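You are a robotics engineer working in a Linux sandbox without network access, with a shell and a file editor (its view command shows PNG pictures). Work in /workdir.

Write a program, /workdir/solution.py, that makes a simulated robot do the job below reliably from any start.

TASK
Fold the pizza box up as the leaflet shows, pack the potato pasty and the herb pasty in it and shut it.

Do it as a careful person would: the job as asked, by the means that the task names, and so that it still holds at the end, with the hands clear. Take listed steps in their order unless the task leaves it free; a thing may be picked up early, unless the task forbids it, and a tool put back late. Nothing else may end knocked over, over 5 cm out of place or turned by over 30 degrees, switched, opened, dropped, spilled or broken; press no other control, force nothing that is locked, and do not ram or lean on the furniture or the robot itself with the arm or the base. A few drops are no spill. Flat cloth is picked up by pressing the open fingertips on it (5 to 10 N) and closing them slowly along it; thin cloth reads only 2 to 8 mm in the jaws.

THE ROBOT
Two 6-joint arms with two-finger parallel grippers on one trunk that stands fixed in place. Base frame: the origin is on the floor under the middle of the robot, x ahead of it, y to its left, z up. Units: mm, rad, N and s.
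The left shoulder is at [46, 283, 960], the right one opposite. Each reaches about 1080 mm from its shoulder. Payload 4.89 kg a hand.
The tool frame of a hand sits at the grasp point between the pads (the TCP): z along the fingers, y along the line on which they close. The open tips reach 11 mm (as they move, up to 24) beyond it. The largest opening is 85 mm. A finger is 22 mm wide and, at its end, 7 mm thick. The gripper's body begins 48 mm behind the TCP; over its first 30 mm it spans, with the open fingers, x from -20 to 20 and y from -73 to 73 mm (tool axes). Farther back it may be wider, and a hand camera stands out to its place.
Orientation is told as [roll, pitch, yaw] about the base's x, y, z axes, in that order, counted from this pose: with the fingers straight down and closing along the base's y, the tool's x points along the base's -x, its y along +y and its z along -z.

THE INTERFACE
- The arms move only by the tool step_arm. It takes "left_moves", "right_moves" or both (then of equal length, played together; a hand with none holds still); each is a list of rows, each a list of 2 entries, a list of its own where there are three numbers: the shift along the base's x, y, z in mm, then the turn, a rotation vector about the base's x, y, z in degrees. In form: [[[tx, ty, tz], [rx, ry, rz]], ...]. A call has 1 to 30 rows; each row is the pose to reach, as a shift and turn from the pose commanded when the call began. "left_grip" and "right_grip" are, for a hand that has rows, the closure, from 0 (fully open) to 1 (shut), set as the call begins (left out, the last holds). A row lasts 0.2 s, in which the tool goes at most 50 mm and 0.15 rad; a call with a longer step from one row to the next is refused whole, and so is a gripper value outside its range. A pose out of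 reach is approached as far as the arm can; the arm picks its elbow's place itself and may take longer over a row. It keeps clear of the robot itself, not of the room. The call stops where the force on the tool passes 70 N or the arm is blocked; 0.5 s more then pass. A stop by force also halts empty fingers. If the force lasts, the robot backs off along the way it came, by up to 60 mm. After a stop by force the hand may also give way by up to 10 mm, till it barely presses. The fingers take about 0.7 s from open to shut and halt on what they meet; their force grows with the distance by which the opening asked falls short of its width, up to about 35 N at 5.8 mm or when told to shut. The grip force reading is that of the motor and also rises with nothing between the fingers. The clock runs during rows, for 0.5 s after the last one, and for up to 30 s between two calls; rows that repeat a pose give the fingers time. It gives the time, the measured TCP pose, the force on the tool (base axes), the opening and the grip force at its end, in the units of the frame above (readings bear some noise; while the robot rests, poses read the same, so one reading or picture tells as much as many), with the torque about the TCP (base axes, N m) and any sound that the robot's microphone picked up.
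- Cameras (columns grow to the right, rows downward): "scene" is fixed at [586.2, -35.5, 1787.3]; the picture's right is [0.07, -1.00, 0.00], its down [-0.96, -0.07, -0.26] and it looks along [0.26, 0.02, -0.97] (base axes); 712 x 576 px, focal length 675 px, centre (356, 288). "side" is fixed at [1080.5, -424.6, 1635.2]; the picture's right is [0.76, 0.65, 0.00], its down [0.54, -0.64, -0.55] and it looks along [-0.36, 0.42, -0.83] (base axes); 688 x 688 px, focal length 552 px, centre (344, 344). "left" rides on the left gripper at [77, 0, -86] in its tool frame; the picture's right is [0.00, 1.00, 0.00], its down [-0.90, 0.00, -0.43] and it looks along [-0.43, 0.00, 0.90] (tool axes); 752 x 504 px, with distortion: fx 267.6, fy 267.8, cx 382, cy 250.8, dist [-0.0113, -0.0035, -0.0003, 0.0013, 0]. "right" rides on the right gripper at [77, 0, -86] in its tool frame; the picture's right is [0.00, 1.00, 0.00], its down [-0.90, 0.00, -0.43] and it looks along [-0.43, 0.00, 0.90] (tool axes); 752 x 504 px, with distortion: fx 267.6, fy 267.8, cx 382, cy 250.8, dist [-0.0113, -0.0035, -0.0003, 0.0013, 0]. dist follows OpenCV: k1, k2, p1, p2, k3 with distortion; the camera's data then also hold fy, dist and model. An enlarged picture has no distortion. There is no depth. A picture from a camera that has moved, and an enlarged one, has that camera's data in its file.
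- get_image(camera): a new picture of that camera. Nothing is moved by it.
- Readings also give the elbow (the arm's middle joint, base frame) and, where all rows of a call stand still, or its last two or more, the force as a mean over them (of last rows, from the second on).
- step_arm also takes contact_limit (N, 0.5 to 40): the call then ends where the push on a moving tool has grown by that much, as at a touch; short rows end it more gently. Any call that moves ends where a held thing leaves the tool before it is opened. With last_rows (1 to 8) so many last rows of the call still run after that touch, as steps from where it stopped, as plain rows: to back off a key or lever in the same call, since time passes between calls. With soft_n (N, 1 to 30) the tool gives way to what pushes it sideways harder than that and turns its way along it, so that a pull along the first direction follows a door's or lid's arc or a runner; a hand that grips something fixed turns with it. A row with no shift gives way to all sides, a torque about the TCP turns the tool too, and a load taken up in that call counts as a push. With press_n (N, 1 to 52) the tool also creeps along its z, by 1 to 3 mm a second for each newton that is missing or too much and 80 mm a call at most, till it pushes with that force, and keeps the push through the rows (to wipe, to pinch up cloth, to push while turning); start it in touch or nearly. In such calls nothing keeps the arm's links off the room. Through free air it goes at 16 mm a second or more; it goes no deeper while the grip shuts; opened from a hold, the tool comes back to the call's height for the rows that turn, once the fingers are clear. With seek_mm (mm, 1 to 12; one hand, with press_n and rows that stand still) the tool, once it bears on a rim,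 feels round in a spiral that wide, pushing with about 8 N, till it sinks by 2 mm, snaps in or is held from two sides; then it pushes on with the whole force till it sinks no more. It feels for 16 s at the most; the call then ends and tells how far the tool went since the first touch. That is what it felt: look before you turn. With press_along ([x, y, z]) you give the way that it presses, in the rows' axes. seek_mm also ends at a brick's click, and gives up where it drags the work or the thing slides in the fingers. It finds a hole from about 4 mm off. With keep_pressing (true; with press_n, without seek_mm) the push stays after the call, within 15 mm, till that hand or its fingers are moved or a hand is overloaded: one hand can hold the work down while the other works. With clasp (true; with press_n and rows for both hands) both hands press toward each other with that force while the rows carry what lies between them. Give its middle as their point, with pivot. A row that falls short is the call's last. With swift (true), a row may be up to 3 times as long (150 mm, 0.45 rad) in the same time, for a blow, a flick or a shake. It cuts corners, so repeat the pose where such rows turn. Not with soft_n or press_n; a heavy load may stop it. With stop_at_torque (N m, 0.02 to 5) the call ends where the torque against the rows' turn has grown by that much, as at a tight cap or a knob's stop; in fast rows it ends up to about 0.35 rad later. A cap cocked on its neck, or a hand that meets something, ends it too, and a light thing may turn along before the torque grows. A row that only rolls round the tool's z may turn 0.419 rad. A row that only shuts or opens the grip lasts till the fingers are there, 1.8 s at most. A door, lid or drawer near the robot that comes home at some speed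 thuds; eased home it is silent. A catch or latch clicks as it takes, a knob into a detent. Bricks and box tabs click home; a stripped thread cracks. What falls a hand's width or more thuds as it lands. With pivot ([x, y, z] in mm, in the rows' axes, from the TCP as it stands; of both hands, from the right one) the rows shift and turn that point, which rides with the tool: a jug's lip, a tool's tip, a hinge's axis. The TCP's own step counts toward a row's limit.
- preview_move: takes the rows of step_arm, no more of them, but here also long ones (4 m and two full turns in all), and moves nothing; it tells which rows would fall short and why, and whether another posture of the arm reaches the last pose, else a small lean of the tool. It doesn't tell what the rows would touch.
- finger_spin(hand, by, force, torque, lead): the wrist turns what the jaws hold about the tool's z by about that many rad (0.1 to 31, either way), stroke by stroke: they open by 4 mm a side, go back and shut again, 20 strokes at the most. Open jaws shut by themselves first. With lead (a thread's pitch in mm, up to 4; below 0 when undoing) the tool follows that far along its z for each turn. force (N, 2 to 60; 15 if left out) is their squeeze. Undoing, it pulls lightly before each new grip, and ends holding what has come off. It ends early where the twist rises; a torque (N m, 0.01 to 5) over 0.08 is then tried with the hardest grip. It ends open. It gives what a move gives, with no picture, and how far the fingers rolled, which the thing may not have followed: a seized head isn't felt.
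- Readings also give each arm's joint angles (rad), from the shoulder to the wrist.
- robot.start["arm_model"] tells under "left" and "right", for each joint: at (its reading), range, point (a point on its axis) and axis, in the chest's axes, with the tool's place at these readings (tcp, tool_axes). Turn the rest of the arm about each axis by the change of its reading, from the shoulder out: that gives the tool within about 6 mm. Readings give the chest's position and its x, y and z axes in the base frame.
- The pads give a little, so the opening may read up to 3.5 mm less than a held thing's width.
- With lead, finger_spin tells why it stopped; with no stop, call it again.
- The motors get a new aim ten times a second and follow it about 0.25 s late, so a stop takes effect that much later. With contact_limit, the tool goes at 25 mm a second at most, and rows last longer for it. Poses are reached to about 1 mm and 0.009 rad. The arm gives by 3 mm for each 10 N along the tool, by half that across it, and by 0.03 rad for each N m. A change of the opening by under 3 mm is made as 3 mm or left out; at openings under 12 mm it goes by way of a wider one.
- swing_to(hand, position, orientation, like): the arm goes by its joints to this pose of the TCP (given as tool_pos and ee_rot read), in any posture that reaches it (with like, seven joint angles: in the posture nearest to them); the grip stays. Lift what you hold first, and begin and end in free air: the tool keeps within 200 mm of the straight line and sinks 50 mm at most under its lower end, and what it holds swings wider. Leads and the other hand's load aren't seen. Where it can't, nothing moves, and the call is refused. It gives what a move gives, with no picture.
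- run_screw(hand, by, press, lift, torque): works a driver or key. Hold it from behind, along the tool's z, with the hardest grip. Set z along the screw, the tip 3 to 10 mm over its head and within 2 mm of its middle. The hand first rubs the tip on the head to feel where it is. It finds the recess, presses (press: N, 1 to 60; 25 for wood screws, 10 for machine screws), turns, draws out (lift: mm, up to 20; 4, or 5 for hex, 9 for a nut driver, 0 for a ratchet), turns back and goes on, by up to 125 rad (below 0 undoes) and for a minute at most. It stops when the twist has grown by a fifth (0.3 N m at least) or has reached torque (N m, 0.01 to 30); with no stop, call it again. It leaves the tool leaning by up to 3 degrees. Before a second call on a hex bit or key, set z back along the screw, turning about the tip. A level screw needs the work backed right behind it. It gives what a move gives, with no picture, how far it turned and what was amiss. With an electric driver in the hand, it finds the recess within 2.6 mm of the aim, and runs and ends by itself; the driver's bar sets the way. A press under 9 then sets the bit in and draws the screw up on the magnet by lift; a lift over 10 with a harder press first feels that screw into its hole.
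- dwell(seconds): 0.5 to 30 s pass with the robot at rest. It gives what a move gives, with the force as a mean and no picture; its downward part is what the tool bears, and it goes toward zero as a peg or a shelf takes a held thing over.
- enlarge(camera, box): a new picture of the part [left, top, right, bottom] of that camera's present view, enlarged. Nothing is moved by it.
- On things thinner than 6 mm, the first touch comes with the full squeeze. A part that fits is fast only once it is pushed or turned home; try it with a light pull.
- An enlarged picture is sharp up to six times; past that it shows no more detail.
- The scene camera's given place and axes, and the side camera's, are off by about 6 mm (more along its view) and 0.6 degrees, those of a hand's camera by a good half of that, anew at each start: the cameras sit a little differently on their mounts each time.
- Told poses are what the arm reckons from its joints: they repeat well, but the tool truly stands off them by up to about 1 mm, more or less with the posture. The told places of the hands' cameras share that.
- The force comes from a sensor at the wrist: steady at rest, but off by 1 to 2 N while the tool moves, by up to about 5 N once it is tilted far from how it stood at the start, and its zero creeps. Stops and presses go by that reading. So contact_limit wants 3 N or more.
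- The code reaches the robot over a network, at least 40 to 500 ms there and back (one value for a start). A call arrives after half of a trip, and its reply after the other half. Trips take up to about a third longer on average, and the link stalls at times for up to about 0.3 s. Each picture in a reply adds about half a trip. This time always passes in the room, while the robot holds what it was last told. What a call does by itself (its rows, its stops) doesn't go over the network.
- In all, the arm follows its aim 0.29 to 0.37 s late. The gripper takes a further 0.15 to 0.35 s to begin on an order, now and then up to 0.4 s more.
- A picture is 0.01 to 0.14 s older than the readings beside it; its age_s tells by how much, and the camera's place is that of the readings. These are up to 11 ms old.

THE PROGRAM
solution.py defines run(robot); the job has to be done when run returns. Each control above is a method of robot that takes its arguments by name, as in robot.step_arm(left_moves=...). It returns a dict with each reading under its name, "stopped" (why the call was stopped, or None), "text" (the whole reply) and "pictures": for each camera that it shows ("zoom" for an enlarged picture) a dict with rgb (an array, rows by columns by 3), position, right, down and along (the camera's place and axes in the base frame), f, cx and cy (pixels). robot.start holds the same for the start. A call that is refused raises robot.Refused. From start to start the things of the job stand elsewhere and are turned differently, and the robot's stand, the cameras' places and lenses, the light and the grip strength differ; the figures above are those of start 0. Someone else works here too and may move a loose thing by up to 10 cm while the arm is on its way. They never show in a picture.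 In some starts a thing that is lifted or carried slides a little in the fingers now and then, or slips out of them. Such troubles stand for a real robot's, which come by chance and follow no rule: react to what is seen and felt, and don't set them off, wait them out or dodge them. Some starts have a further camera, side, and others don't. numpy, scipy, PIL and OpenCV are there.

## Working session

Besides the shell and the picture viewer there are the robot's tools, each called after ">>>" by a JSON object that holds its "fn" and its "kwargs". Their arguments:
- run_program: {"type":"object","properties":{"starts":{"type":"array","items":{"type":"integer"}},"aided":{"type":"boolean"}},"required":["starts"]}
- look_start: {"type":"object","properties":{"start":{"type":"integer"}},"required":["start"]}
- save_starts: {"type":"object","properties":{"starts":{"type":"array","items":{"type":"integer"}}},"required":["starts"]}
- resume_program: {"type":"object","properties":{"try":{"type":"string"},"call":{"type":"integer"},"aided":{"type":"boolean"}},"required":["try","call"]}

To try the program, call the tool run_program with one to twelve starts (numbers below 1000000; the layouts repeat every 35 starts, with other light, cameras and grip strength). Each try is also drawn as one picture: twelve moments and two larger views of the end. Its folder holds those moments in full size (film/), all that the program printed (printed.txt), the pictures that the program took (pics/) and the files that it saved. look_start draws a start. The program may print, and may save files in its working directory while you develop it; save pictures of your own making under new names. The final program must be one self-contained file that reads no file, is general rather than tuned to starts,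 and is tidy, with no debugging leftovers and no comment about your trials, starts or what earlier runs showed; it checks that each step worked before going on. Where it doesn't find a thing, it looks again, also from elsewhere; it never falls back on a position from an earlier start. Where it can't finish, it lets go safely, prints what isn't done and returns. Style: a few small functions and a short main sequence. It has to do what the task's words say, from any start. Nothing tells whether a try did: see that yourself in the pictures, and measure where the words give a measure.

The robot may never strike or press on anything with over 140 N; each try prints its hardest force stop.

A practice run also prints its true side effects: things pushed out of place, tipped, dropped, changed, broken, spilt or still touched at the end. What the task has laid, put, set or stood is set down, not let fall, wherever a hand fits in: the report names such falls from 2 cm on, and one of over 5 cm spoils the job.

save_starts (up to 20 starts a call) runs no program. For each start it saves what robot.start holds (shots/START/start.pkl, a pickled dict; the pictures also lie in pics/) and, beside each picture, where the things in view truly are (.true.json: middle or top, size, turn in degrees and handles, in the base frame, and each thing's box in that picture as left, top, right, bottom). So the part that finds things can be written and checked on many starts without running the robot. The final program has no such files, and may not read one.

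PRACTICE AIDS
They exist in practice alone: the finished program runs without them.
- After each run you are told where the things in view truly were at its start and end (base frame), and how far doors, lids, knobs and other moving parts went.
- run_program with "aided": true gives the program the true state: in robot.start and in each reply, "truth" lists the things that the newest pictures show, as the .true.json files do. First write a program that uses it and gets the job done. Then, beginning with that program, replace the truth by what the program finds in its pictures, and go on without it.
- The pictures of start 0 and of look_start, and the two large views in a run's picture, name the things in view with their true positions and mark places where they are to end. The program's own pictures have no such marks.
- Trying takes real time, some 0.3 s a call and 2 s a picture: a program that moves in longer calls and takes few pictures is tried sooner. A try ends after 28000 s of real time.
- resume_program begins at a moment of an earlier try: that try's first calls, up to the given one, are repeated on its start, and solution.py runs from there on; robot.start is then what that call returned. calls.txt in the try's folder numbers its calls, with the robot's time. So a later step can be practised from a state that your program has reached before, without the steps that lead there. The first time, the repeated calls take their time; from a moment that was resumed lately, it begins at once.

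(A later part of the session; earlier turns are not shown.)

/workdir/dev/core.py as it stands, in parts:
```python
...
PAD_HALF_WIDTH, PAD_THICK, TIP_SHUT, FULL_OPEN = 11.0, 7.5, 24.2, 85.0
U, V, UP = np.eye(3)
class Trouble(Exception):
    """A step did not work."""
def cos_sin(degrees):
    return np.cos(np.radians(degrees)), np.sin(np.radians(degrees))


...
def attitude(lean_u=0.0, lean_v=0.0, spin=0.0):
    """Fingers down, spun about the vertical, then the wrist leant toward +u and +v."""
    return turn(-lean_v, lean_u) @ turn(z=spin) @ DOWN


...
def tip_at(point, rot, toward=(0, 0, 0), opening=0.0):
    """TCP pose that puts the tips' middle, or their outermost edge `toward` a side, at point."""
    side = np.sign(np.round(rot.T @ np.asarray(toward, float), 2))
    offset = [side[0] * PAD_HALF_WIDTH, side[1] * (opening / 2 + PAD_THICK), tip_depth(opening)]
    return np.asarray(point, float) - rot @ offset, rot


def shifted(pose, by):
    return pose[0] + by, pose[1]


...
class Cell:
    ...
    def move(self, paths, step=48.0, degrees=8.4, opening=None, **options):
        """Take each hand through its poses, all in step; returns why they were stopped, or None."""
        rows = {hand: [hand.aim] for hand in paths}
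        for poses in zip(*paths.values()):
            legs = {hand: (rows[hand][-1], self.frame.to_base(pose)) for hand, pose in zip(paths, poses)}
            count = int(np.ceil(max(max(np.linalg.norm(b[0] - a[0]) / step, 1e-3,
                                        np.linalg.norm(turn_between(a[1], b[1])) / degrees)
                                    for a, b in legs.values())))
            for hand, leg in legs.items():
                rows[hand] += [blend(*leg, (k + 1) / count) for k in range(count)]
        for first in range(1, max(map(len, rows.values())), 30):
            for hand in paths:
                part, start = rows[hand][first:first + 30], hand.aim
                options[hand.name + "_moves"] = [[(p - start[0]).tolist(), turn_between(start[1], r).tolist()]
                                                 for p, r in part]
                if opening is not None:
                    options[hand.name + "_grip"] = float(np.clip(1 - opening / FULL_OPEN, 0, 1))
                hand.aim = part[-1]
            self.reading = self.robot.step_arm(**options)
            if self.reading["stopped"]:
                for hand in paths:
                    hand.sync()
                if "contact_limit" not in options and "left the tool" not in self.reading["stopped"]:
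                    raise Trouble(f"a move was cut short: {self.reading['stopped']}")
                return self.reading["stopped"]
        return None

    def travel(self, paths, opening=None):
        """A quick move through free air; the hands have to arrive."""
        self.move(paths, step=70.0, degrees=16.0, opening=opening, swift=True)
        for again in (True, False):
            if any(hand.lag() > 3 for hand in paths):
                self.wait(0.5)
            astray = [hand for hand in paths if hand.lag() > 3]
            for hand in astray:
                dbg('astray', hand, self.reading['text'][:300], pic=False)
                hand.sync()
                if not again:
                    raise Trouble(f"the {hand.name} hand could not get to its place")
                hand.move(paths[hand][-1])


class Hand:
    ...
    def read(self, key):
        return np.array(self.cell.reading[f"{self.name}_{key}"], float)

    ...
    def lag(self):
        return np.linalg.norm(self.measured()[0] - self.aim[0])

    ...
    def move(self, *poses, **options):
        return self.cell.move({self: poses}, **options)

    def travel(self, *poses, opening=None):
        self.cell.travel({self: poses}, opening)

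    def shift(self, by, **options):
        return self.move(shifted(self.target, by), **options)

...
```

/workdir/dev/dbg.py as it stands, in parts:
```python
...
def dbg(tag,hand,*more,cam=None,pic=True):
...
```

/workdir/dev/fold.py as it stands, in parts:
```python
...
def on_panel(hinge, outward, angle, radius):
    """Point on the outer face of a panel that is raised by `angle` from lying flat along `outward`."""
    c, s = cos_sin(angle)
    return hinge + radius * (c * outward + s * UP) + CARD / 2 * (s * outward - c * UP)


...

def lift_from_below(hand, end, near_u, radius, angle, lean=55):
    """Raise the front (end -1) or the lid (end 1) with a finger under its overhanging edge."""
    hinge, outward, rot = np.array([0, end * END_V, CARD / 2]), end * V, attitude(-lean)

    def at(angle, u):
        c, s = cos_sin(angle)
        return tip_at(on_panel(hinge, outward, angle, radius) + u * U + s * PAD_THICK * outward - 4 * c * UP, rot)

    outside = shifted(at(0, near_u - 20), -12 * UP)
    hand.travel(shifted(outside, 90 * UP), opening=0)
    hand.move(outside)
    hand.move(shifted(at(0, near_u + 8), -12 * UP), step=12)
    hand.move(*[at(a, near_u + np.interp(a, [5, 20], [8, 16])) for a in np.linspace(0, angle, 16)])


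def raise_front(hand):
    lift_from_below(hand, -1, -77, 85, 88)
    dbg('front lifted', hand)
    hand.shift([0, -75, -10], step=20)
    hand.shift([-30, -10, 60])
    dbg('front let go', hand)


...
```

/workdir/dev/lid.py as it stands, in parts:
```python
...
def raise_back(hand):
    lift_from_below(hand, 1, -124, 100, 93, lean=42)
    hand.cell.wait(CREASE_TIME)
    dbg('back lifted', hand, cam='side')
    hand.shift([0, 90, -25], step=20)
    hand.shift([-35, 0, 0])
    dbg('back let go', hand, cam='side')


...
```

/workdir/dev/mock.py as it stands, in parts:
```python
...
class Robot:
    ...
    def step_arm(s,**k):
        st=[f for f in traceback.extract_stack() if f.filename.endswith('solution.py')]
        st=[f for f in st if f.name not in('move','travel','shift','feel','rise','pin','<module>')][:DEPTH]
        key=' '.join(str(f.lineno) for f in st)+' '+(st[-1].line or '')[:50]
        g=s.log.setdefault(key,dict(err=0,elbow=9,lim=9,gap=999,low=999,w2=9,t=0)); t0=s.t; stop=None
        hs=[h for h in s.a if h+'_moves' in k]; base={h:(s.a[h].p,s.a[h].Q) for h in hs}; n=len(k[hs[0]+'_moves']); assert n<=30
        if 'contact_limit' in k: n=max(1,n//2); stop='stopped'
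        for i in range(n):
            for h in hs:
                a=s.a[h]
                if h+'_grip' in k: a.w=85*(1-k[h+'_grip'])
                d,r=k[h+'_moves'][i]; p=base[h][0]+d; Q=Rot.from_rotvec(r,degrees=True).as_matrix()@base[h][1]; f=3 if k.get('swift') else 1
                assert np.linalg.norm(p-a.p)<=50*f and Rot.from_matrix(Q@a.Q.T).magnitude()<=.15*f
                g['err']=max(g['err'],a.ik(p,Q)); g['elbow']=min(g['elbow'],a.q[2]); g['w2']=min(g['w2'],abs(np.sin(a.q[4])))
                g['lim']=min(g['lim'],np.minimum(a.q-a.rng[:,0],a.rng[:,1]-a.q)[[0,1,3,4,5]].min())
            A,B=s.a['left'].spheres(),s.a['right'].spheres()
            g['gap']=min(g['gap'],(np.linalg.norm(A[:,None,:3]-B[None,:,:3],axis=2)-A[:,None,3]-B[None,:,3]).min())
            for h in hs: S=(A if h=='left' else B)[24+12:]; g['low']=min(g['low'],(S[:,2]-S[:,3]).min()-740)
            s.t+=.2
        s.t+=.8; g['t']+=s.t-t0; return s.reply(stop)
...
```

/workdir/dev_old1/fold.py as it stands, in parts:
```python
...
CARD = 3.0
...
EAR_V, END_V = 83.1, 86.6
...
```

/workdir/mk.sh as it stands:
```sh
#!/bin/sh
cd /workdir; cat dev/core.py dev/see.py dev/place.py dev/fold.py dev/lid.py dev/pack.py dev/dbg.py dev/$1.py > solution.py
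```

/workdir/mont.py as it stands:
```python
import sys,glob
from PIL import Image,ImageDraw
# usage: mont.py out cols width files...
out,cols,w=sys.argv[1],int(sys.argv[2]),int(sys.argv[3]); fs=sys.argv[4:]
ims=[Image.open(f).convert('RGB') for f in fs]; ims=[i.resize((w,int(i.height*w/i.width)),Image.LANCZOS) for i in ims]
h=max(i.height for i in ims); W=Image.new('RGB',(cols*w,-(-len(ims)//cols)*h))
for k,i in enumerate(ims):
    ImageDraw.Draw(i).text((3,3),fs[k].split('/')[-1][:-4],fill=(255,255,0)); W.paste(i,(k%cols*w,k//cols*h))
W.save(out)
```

>>> {"fn": "resume_program", "kwargs": {"try": "024_start0", "call": 130}}

```text
start 0: the program ran to its end; ended at 237 s after 15 calls; force stops 0; side effects: pastybox front is still touched; pastybox inner is still touched; picture: runs/027_start0/film.png
truly, at the start (base frame, mm): pizza box middle [786.0, 38.0, 741.0], turned 4.0 degrees; potato pasty middle [869.0, -239.0, 763.0], turned -105.0 degrees; pizza box inside top [786.0, 40.0, 743.0], turned 4.0 degrees; herb pasty middle [963.0, -274.0, 763.0], turned -114.0 degrees; pizza box left lid wing middle [673.0, 251.0, 741.0], turned to 0.0 degrees (shut 90.0, open 0.0); pizza box left back ear middle [672.0, 140.0, 741.0], turned to 0.0 degrees (shut 90.0, open 0.0); pizza box lid middle [769.0, 255.0, 741.0], turned to 0.0 degrees (shut 90.0, open 0.0); pizza box back wall middle [778.0, 149.0, 741.0], turned to -0.0 degrees (shut 90.0, open 0.0); pizza box left side middle [680.0, 30.0, 741.0], turned to 0.0 degrees (shut 90.0, open 0.0); pizza box lid flap middle [762.0, 356.0, 741.0], turned to 0.0 degrees (shut 90.0, open 0.0); pizza box left front ear middle [689.0, -82.0, 741.0], turned to -0.0 degrees (shut 90.0, open 0.0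); pizza box inner wall middle [799.0, -128.0, 741.0], turned to 0.0 degrees (shut 90.0, open 0.0); pizza box right lid wing middle [865.0, 265.0, 741.0], turned to 0.0 degrees (shut 90.0, open 0.0)
truly, at the end (base frame, mm): pizza box middle [635.0, 170.0, 742.0], turned 1.0 degrees; potato pasty middle [869.0, -239.0, 763.0], turned -105.0 degrees; pizza box inside top [635.0, 172.0, 743.0], turned 1.0 degrees; herb pasty middle [963.0, -274.0, 763.0], turned -114.0 degrees; pizza box wall top middle [636.0, 87.0, 792.0], turned to 69.3 degrees (shut 90.0, open 0.0); pizza box inner wall middle [636.0, 90.0, 769.0], turned to 110.7 degrees (shut 90.0, open 0.0); pizza box front wall middle [636.0, 84.0, 766.0], turned to 90.0 degrees (shut 90.0, open 0.0); pizza box left front ear middle [584.0, 86.0, 765.0], turned to 89.6 degrees (shut 90.0, open 0.0); pizza box right front ear middle [687.0, 88.0, 765.0], turned to 89.6 degrees (shut 90.0, open 0.0); pizza box left side middle [554.0, 169.0, 766.0], turned to 91.7 degrees (shut 90.0, open 0.0); pizza box left lid wing middle [536.0, 389.0, 742.0], turned to 0.2 degrees (shut 90.0, open 0.0); pizza box right side middle [715.0, 171.0, 766.0], turned to 91.7 degrees (shut 90.0, open 0.0); pizza box left back ear middle [580.0, 252.0, 765.0], turned to 91.8 degrees (shut 90.0, open 0.0); pizza box right back ear middle [687.0, 254.0, 765.0], turned to 89.7 degrees (shut 90.0, open 0.0); pizza box lid middle [632.0, 387.0, 742.0], turned to 0.1 degrees (shut 90.0, open 0.0); pizza box back wall middle [633.0, 281.0, 742.0], turned to -0.1 degrees (shut 90.0, open 0.0)
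truly, parts that move: pizza box left lid wing turns from 90 (shut) to 0 (open) degrees: 0 at the start, 0 to 0.2 on the way, 0.2 at the end; pizza box left back ear turns from 90 (shut) to 0 (open) degrees: 0 at the start, 0 to 91.8 on the way, 91.8 at the end; pizza box lid turns from 90 (shut) to 0 (open) degrees: 0 at the start, 0 to 0.1 on the way, 0.1 at the end; pizza box back wall turns from 90 (shut) to 0 (open) degrees: -0 at the start, -0.1 to -0 on the way, -0.1 at the end; pizza box left side turns from 90 (shut) to 0 (open) degrees: 0 at the start, 0 to 91.7 on the way, 91.7 at the end; pizza box lid flap turns from 90 (shut) to 0 (open) degrees: 0 at the start, 0 to 0 on the way, 0 at the end; pizza box left front ear turns from 90 (shut) to 0 (open) degrees: -0 at the start, -0 to 89.6 on the way, 89.6 at the end; pizza box inner wall turns from 90 (shut) to 0 (open) degrees: 0 at the start, 0 to 110.7 on the way, 110.7 at the end
(-42, 0, 0) left hand would fall short: row 1, 2, 6 (row 1: the arm would meet the robot's body; short by 12.0 mm and 0.07 rad; no clear posture reaches the last pose from here; it does with the tool turned by [-0.14, 0.192, -0.122] rad about the base axes)
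(-42, 0, 90) left hand would fall short: row 1, 2, 6 (row 1: the arm would meet the robot's body; short by 17.0 mm and 0.244 rad; no clear posture reaches the last pose from here; it does with the tool turned by [0.0, -0.262, 0.0] rad about the base axes)
(-42, 0, -90) left hand would fall short: row 1, 2, 6 (row 1: the arm would meet the robot's body; short by 8.0 mm and 0.122 rad; no clear posture reaches the last pose from here; it does with the tool turned by [0.0, 0.262, 0.0] rad about the base axes)
(-30, 0, 0) every row is in reach
(-45, -20, 0) every row is in reach
(-45, -35, 0) every row is in reach
(-40, 25, 0) left hand would fall short: row 1, 2, 3, 4, 6 (row 1: the arm would meet the robot's body; short by 16.0 mm and 0.105 rad; no clear posture reaches the last pose from here; it does with the tool turned by [-0.209, -0.035, -0.157] rad about the base axes)
(-15, 50, -90) every row is in reach
(0, 50, -90) every row is in reach
235s astray: e=[ 5.8  1.5 10. ] F=[ 0.7 -1.3  1.7] w=0.0   t: 234.6
left_tool_pos: [467.7, 358.2, 845.9]
left_ee_rot: [-0.007, -0.658, 0.0]
left_wrist_force: [0.7, -1.3, 1.7]
left_mean force: [0.69, -1.34, 1.64]
left_wrist_torque: [0.11, 0.2, 0.08]
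left_gripper_width: 0.0
left_grasp_force: 28.5
left_joint angles: [-0.298, 0.276, 0.0, 2.779, 3.688, 1.382, -0
237s astray: e=[5.5 1.4 9.1] F=[ 0.3 -1.2  1.2] w=0.0   t: 236.6
left_tool_pos: [467.4, 358.1, 845.0]
left_ee_rot: [-0.007, -0.667, 0.0]
left_wrist_force: [0.3, -1.2, 1.2]
left_mean force: [0.38, -1.29, 1.53]
left_wrist_torque: [0.08, 0.1, 0.08]
left_gripper_width: 0.0
left_grasp_force: 28.8
left_joint angles: [-0.3, 0.295, 0.0, 2.782, 3.721, 1.381, -0.2
EXC Trouble('the left hand could not get to its place') ['main:808', 'travel:167', 'travel:125']
```

```bash
cd /workdir
python3 - <<'E'
s=open('/workdir/dev/fold.py').read()
a=s.index('def lift_from_below'); b=s.index('def raise_front')
s=s[:a]+'''def lift_from_below(hand, end, edge_u, radius, angle, rot):
    """Raise the front (end -1) or the lid (end 1) with a slanting finger under its overhanging edge."""
    hinge, outward = np.array([edge_u, end * END_V, CARD / 2]), end * V

    def at(angle):
        contact = on_panel(hinge, outward, angle, radius) + cos_sin(angle)[1] * PAD_THICK * outward
        return tip_at(contact + np.interp(angle, [5, 25], [17, 27]) * rot[:, 2], rot, U)

    below = shifted(at(0), -4 * UP)
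    hand.travel(shifted(below, [-26, 0, 100]), opening=0)
    hand.move(shifted(below, -26 * U))
    hand.move(below, step=12)
    hand.move(*map(at, np.linspace(0, angle, 16)))


'''+s[b:]
s=s.replace("lift_from_below(hand, -1, -77, 85, 88)","lift_from_below(hand, -1, -77, 85, 88, attitude(-55))")
open('/workdir/dev/fold.py','w').write(s)
s=open('/workdir/dev/lid.py').read()
s=s.replace("lift_from_below(hand, 1, -124, 100, 93, lean=42)","lift_from_below(hand, 1, -116, 112, 92, attitude(-32))")
s=s.replace("hand.shift([0, 90, -25], step=20)\n    hand.shift([-35, 0, 0])","hand.shift([0, 95, -25], step=20)\n    hand.shift([-30, 0, 0])")
open('/workdir/dev/lid.py','w').write(s)
s=open('/workdir/dev/core.py').read()
s=s.replace("""                return self.reading["stopped"]
        return None
""","""                return self.reading["stopped"]
            if not {"swift", "press_n"} & set(options) and any(hand.lag() > 15 for hand in paths):
                print([k for k in self.reading if k not in self.robot.start], self.reading['text'][-400:])
                raise Trouble("a hand could not get to its place")
        return None
""")
s=s.replace("dbg('astray', hand, self.reading['text'][:300], pic=False)","dbg('astray', hand, {k: v for k, v in self.reading.items() if k not in self.robot.start}, pic=False)")
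open('/workdir/dev/core.py','w').write(s)
E
./mk.sh t6; D=4 python3 dev/mock.py 620 170 735 170 | cut -c1-170 | head -7; grep -n "def sync" -A3 dev/core.py | head -3
```

```text
804 801 702 left.travel(tip_at((-100, 200, 170), attitude()) el1.86 lim1.4 s1.0 gap479 low242 | el1.77 lim1.4 s1.0 gap479 low242 1s
804 801 703 right.pin(attitude(0, -20), 0, 20, 48)           el1.24 lim1.0 s1.0 gap109 low72 | el0.80 lim0.8 s1.0 gap109 low72 7s
804 801 704 652 lift_from_below(hand, 1, -116, 112, 92, atti el2.45 lim0.7 s1.0 gap58 low16 | el2.15 lim1.1 s1.0 gap58 low16 8s
804 801 704 655 hand.shift([0, 95, -25], step=20)            el2.58 lim1.2 s1.0 gap70 low100 | el2.28 lim1.4 s1.0 gap70 low100 2s
804 801 704 656 hand.shift([-30, 0, 0])                      el2.74 lim1.2 s1.0 gap141 low100 | el2.42 lim1.4 s1.0 gap141 low100 1s
804 801 706 left.travel(*[tip_at((u, 290, 250), attitude(0,  el1.32 lim1.4 s0.8 gap185 low160 | el0.83 lim1.1 s0.8 gap185 low160 4s
804 801 707 666 hand.travel(at(0, LID_REST, 45), opening=70) el1.26 lim1.3 s0.8 gap192 low216 | el0.70 lim1.0 s0.8 gap192 low216 2s
144:    def sync(self):
145-        """Take the measured pose for the commanded one; right only in free air."""
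146-        self.aim = self.measured()
```

```bash
cd /workdir; sed -i "s/g\['err'\]=max(g\['err'\],a.ik(p,Q));/g['err']=max(g['err'],a.ik(p,Q),100*(a.q[2]>2.74)*a.q[2]);/" dev/mock.py; sed -i 's/112, 92, attitude(-32))/112, 92, attitude(-30))/' dev/lid.py; ./mk.sh t6; D=4 python3 dev/mock.py 616 170 735 170 | grep ERR | cut -c1-170
```

```text
804 801 704 652 lift_from_below(hand, 1, -116, 112, 92, atti ERR275 el2.44 lim0.8 s1.0 gap57 low21 | el2.13 lim1.2 s1.0 gap57 low21 8s
```

>>> {"fn": "resume_program", "kwargs": {"try": "024_start0", "call": 130, "aided": true}}

```text
start 0: the program ran to its end; ended at 239 s after 7 calls; force stops 0; side effects: none; picture: runs/028_start0/film.png
truly, at the start (base frame, mm): pizza box middle [786.0, 38.0, 741.0], turned 4.0 degrees; potato pasty middle [869.0, -239.0, 763.0], turned -105.0 degrees; pizza box inside top [786.0, 40.0, 743.0], turned 4.0 degrees; herb pasty middle [963.0, -274.0, 763.0], turned -114.0 degrees; pizza box left lid wing middle [673.0, 251.0, 741.0], turned to 0.0 degrees (shut 90.0, open 0.0); pizza box left back ear middle [672.0, 140.0, 741.0], turned to 0.0 degrees (shut 90.0, open 0.0); pizza box lid middle [769.0, 255.0, 741.0], turned to 0.0 degrees (shut 90.0, open 0.0); pizza box back wall middle [778.0, 149.0, 741.0], turned to -0.0 degrees (shut 90.0, open 0.0); pizza box left side middle [680.0, 30.0, 741.0], turned to 0.0 degrees (shut 90.0, open 0.0); pizza box lid flap middle [762.0, 356.0, 741.0], turned to 0.0 degrees (shut 90.0, open 0.0); pizza box left front ear middle [689.0, -82.0, 741.0], turned to -0.0 degrees (shut 90.0, open 0.0); pizza box inner wall middle [799.0, -128.0, 741.0], turned to 0.0 degrees (shut 90.0, open 0.0); pizza box right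 lid wing middle [865.0, 265.0, 741.0], turned to 0.0 degrees (shut 90.0, open 0.0)
truly, at the end (base frame, mm): pizza box middle [635.0, 170.0, 742.0], turned 1.0 degrees; potato pasty middle [869.0, -239.0, 763.0], turned -105.0 degrees; pizza box inside top [635.0, 172.0, 743.0], turned 1.0 degrees; herb pasty middle [963.0, -274.0, 763.0], turned -114.0 degrees; pizza box right front ear middle [689.0, 87.0, 766.0], turned to 89.6 degrees (shut 90.0, open 0.0); pizza box wall top middle [636.0, 86.0, 790.0], turned to 95.0 degrees (shut 90.0, open 0.0); pizza box inner wall middle [636.0, 90.0, 766.0], turned to 85.4 degrees (shut 90.0, open 0.0); pizza box front wall middle [636.0, 83.0, 766.0], turned to 89.5 degrees (shut 90.0, open 0.0); pizza box left front ear middle [584.0, 85.0, 766.0], turned to 89.6 degrees (shut 90.0, open 0.0); pizza box right side middle [716.0, 171.0, 766.0], turned to 89.9 degrees (shut 90.0, open 0.0); pizza box left side middle [553.0, 168.0, 766.0], turned to 89.9 degrees (shut 90.0, open 0.0); pizza box right back ear middle [687.0, 254.0, 766.0], turned to 89.7 degrees (shut 90.0, open 0.0); pizza box left back ear middle [579.0, 251.0, 766.0], turned to 91.8 degrees (shut 90.0, open 0.0); pizza box back wall middle [633.0, 281.0, 742.0], turned to -0.0 degrees (shut 90.0, open 0.0); pizza box right lid wing middle [727.0, 392.0, 742.0], turned to 0.1 degrees (shut 90.0, open 0.0); pizza box lid middle [631.0, 387.0, 741.0], turned to 0.0 degrees (shut 90.0, open 0.0)
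truly, parts that move: pizza box left lid wing turns from 90 (shut) to 0 (open) degrees: 0 at the start, 0 to 0 on the way, 0 at the end; pizza box left back ear turns from 90 (shut) to 0 (open) degrees: 0 at the start, 0 to 91.8 on the way, 91.8 at the end; pizza box lid turns from 90 (shut) to 0 (open) degrees: 0 at the start, 0 to 0.1 on the way, 0 at the end; pizza box back wall turns from 90 (shut) to 0 (open) degrees: -0 at the start, -0.1 to -0 on the way, -0 at the end; pizza box left side turns from 90 (shut) to 0 (open) degrees: 0 at the start, 0 to 91.7 on the way, 89.9 at the end; pizza box lid flap turns from 90 (shut) to 0 (open) degrees: 0 at the start, 0 to 0 on the way, 0 at the end; pizza box left front ear turns from 90 (shut) to 0 (open) degrees: -0 at the start, -0 to 89.6 on the way, 89.6 at the end; pizza box inner wall turns from 90 (shut) to 0 (open) degrees: 0 at the start, 0 to 110.5 on the way, 85.4 at the end
  230s EXTRA ["stopped in row 5 (left hand)=the force on the tool changed by as much as was asked; the commanded pose now lies on the row's line, as far along as the tool got"] []
  235s EXTRA ['heard=click, click'] ['heard: click, click']
235s eased: e=[ 0.5  0.1 -1.2] F=[0.  0.7 0.8] w=16.0 box [1 0 2] 1 Ls=90 Rs=90 Lfe=90 Rfe=90 Lbe=92 Rbe=90 F=90 T=95 I=85 [-13.6   2.   49.3]
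[] .015]
right_wrist_force: [-0.5, 1.1, 0.1]
right_wrist_torque: [-0.18, -0.05, -0.04]
right_gripper_width: 50.0
right_grasp_force: 0.0
right_joint angles: [0.627, 0.635, 0.0, 1.522, 2.377, 1.723, 0.595]
right_elbow: [259.9, -267.1, 1302.2]
left joints allow a turn about the tool's z of: [1.571, -4.363]
chest position: [-0.0, 0.1, 959.9]
chest axes: [[1.0, 0.0, 0.0], [0.0, 1.0, 0.0], [0.0, 0.0, 1.0]]
EXC Trouble('a hand could not get to its place') ['main:807', 'press_tabs:619', 'rise:194', 'shift:173', 'move:167', 'move:114']
```

```bash
cd /workdir; sed -i 's/any(hand.lag() > 15 for hand in paths)/any(hand.lag() > 25 for hand in paths)/' dev/core.py; sed -i 's/hand.travel(shifted(below, \[-26, 0, 100\]), opening=0)/hand.travel(shifted(below, [-20, 0, 80]), opening=0)/; s/hand.move(shifted(below, -26 \* U))/hand.move(shifted(below, -22 * U))/' dev/fold.py; ./mk.sh t6; D=4 python3 dev/mock.py 616 170 735 170 | grep ERR | cut -c1-170
```

```text
(no output)
```

>>> {"fn": "resume_program", "kwargs": {"try": "024_start0", "call": 130, "aided": true}}

```text
start 0: the program ran to its end; ended at 351 s after 72 calls; force stops 0; side effects: none; picture: runs/029_start0/film.png
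truly, at the start (base frame, mm): pizza box middle [786.0, 38.0, 741.0], turned 4.0 degrees; potato pasty middle [869.0, -239.0, 763.0], turned -105.0 degrees; pizza box inside top [786.0, 40.0, 743.0], turned 4.0 degrees; herb pasty middle [963.0, -274.0, 763.0], turned -114.0 degrees; pizza box left lid wing middle [673.0, 251.0, 741.0], turned to 0.0 degrees (shut 90.0, open 0.0); pizza box left back ear middle [672.0, 140.0, 741.0], turned to 0.0 degrees (shut 90.0, open 0.0); pizza box lid middle [769.0, 255.0, 741.0], turned to 0.0 degrees (shut 90.0, open 0.0); pizza box back wall middle [778.0, 149.0, 741.0], turned to -0.0 degrees (shut 90.0, open 0.0); pizza box left side middle [680.0, 30.0, 741.0], turned to 0.0 degrees (shut 90.0, open 0.0); pizza box lid flap middle [762.0, 356.0, 741.0], turned to 0.0 degrees (shut 90.0, open 0.0); pizza box left front ear middle [689.0, -82.0, 741.0], turned to -0.0 degrees (shut 90.0, open 0.0); pizza box inner wall middle [799.0, -128.0, 741.0], turned to 0.0 degrees (shut 90.0, open 0.0); pizza box right lid wing middle [865.0, 265.0, 741.0], turned to 0.0 degrees (shut 90.0, open 0.0)
truly, at the end (base frame, mm): pizza box middle [635.0, 169.0, 741.0], turned -2.0 degrees; potato pasty middle [869.0, -239.0, 763.0], turned -105.0 degrees; pizza box inside top [635.0, 171.0, 743.0], turned -2.0 degrees; herb pasty middle [963.0, -274.0, 763.0], turned -114.0 degrees; pizza box left side middle [553.0, 172.0, 766.0], turned to 89.8 degrees (shut 90.0, open 0.0); pizza box left back ear middle [583.0, 253.0, 766.0], turned to 91.8 degrees (shut 90.0, open 0.0); pizza box wall top middle [632.0, 86.0, 790.0], turned to 93.3 degrees (shut 90.0, open 0.0); pizza box right back ear middle [691.0, 251.0, 766.0], turned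 to 89.6 degrees (shut 90.0, open 0.0); pizza box right side middle [716.0, 167.0, 766.0], turned to 89.8 degrees (shut 90.0, open 0.0); pizza box inner wall middle [632.0, 90.0, 766.0], turned to 85.8 degrees (shut 90.0, open 0.0); pizza box front wall middle [632.0, 82.0, 766.0], turned to 89.4 degrees (shut 90.0, open 0.0); pizza box left front ear middle [580.0, 87.0, 766.0], turned to 89.6 degrees (shut 90.0, open 0.0); pizza box back wall middle [638.0, 280.0, 742.0], turned to 0.6 degrees (shut 90.0, open 0.0); pizza box lid middle [641.0, 384.0, 760.0], turned to 12.3 degrees (shut 90.0, open 0.0); pizza box left lid wing middle [545.0, 390.0, 761.0], turned to 0.7 degrees (shut 90.0, open 0.0); pizza box right lid wing middle [737.0, 385.0, 761.0], turned to 0.1 degrees (shut 90.0, open 0.0)
truly, parts that move: pizza box left lid wing turns from 90 (shut) to 0 (open) degrees: 0 at the start, 0 to 5.6 on the way, 0.7 at the end; pizza box left back ear turns from 90 (shut) to 0 (open) degrees: 0 at the start, 0 to 91.8 on the way, 91.8 at the end; pizza box lid turns from 90 (shut) to 0 (open) degrees: 0 at the start, -0.4 to 52.4 on the way, 12.3 at the end; pizza box back wall turns from 90 (shut) to 0 (open) degrees: -0 at the start, -0.1 to 88.3 on the way, 0.6 at the end; pizza box left side turns from 90 (shut) to 0 (open) degrees: 0 at the start, 0 to 91.7 on the way, 89.8 at the end; pizza box lid flap turns from 90 (shut) to 0 (open) degrees: 0 at the start, 0 to 0.1 on the way, 0.1 at the end; pizza box left front ear turns from 90 (shut) to 0 (open) degrees: -0 at the start, -0 to 89.6 on the way, 89.6 at the end; pizza box inner wall turns from 90 (shut) to 0 (open) degrees: 0 at the start, 0 to 110.5 on the way, 85.8 at the end
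7 Lw=2
273s pinched: e=[-1.1  0.9  1.1] F=[-6.   1.7  5.3] w=0.0 box [3 1 1] 0 Ls=90 Rs=90 Lbe=92 Rbe=90 F=89 T=93 I=86 B=6 lid=52 Lw=6
277s turned: e=[-0.2 -0.3  0. ] F=[-1.2 -1.   0.7] w=0.0 box [3 1 1] 0 Ls=90 Rs=90 Lfe=90 Lbe=92 Rbe=90 F=89 T=93 I=86 B=15 lid=20 Lw=1
282s let go: e=[-0.1 -0.3  0.5] F=[-1.1 -1.8  0.8] w=50.4 box [3 1 1] 0 Ls=90 Rs=90 Lbe=92 Rbe=90 F=89 T=93 I=86 B=15 lid=20 Lw=1
290s pinched: e=[0.1 0.  0.2] F=[-1.3 -1.7  0.7] w=0.0 box [3 1 1] 0 Ls=90 Rs=90 Lfe=90 Rfe=90 Lbe=92 Rbe=90 F=89 T=93 I=86 B=15
294s turned: e=[-0.4 -0.2  0.7] F=[-0.4 -1.2  1.2] w=0.0 box [3 1 1] 0 Ls=90 Rs=90 Rfe=90 Lbe=92 Rbe=90 F=89 T=93 I=86 B=15 lid=20
299s let go: e=[-0.7 -0.4  0.7] F=[-1.1 -1.6  0.4] w=50.4 box [3 1 1] 0 Ls=90 Rs=90 Lfe=90 Rfe=90 Lbe=92 Rbe=90 F=89 T=93 I=86 B=15
304s pinched: e=[-0.3 -0.   0.2] F=[-1.3 -1.5  1.2] w=0.0 box [3 1 1] 0 Ls=90 Rs=90 Lfe=90 Lbe=92 Rbe=90 F=89 T=93 I=86 B=15 lid=20 Lw=1
308s turned: e=[-0.4 -0.3  0.1] F=[0.4 0.3 0.8] w=0.0 box [3 1 1] 0 Ls=90 Rs=90 Lbe=92 Rbe=90 F=89 T=93 B=10 lid=17 Lw=1
313s let go: e=[-0.5  0.5 -0. ] F=[0.3 0.2 0.4] w=50.0 box [3 1 1] 0 Ls=90 Rs=90 Lfe=90 Lbe=92 Rbe=90 F=89 T=93 I=86 B=10 lid=17 Lw=1
318s lid down: e=[ 0.2 -0.4  0.2] F=[ 0.1 -1.6  2.2] w=0.0 box [3 1 1] 0 Ls=90 Rs=90 Lbe=92 Rbe=90 F=89 T=93 lid=9 Lw=1
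326s ironed: e=[0.3 0.5 0.5] F=[ 0.5 -0.9  1.4] w=0.0 box [3 1 1] 0 Ls=90 Rs=90 Lbe=92 Rbe=90 F=89 T=93 lid=8 Lw=1
330s wing done: e=[ 0.1 -0.5 -0.2] F=[ 0.2 -1.1  0.9] w=0.0 box [3 1 1] 0 Ls=90 Rs=90 Rfe=90 Lbe=92 Rbe=90 F=89 T=93 I=86 lid=12 Lw=1
334s lid down: e=[-0.4  0.   0.5] F=[-0.7  0.   0.3] w=0.0 box [3 1 1] 0 Ls=90 Rs=90 Lbe=92 Rbe=90 F=89 T=93 lid=12 Lw=1
342s ironed: e=[0.2 0.2 0.4] F=[-1.   0.1  0.1] w=0.0 box [5 1 1] -2 Ls=90 Rs=90 Lbe=92 Rbe=90 F=89 T=93 lid=8
346s wing done: e=[-0.4 -0.5  0.2] F=[-0.7  0.7 -0.4] w=0.0 box [5 1 1] -1 Ls=90 Rs=90 Lbe=92 Rbe=90 F=89 T=93 I=86 lid=12
["right joints allow a turn about the tool's z of"] , 0.014]
right_wrist_force: [0.9, 0.4, -0.1]
right_wrist_torque: [-0.1, 0.12, 0.05]
right_gripper_width: 0.0
right_grasp_force: 24.9
right_joint angles: [0.571, 0.855, 0.0, 1.196, 2.236, 1.279, 0.583]
right_elbow: [326.0, -241.0, 1238.9]
right joints allow a turn about the tool's z of: [2.443, -3.491]
chest position: [0.2, 0.3, 960.0]
chest axes: [[1.0, 0.0, 0.0], [0.0, 1.0, 0.0], [0.0, 0.0, 1.0]]
EXC Trouble('a hand could not get to its place') ['main:808', 'go:801', 'fold_lid:713', 'rise:194', 'shift:173', 'move:167', 'move:114']
```

```bash
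cd /workdir; head -9 runs/029_start0/printed.txt | cut -c1-200; sed -n 138,160p runs/029_start0/calls.txt | tr '\n' ';'; python3 mont.py /tmp/m.png 2 688 $(ls runs/029_start0/pics/*side.png | sed -n 1,2p)
```

```text
  230s EXTRA ["stopped in row 5 (left hand)=the force on the tool changed by as much as was asked; the commanded pose now lies on the row's line, as far along as the tool got"] []
  235s EXTRA ['heard=click, click'] ['heard: click, click']
235s eased: e=[ 0.5 -0.1 -0.5] F=[0.5 0.6 0.6] w=16.4 box [1 0 2] 1 Ls=90 Rs=90 Lfe=90 Rfe=90 Lbe=92 Rbe=90 F=90 T=95 I=85 [-13.4   2.4  49.3]
240s front done: e=[0.7 0.2 0.2] F=[0.  0.8 0. ] w=50.4 box [1 0 2] 1 Ls=90 Rs=90 Rfe=90 Lbe=92 Rbe=90 F=90 T=95 I=85
  248s EXTRA ["stopped in row 6 (right hand)=the force on the tool changed by as much as was asked; the commanded pose now lies on the row's line, as far along as the tool got"] []
263s back lifted: e=[-1.9  0.4 -0.6] F=[-3.1  0.5 -1. ] w=0.0 box [2 1 1] 0 Ls=90 Rs=90 Rfe=90 Lbe=92 Rbe=90 F=89 T=93 I=86 B=88 lid=5 Lw=4
266s back let go: e=[-0.2 -0.2  0.1] F=[ 0.6 -1.   1.5] w=0.0 box [3 1 1] 0 Ls=90 Rs=90 Rfe=90 Lbe=92 Rbe=90 F=89 T=93 I=86 B=37 Lw=2
273s pinched: e=[-1.1  0.9  1.1] F=[-6.   1.7  5.3] w=0.0 box [3 1 1] 0 Ls=90 Rs=90 Lbe=92 Rbe=90 F=89 T=93 I=86 B=6 lid=52 Lw=6
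277s turned: e=[-0.2 -0.3  0. ] F=[-1.2 -1.   0.7] w=0.0 box [3 1 1] 0 Ls=90 Rs=90 Lfe=90 Lbe=92 Rbe=90 F=89 T=93 I=86 B=15 lid=20 Lw=1
138 239.7 s get_image;139 241.7 s step_arm;140 244.4 s step_arm;141 245.7 s step_arm;142 247.6 s step_arm;143 249.5 s step_arm;144 250.8 s step_arm;145 252.9 s step_arm;146 254.1 s step_arm;147 258.0 s step_arm;148 262.6 s dwell;149 262.8 s get_image;150 264.6 s step_arm;151 265.5 s step_arm;152 265.6 s get_image;153 267.5 s step_arm;154 269.2 s step_arm;155 270.6 s step_arm;156 272.9 s step_arm;157 273.0 s get_image;158 276.6 s step_arm;159 276.7 s get_image;160 278.9 s step_arm;
```

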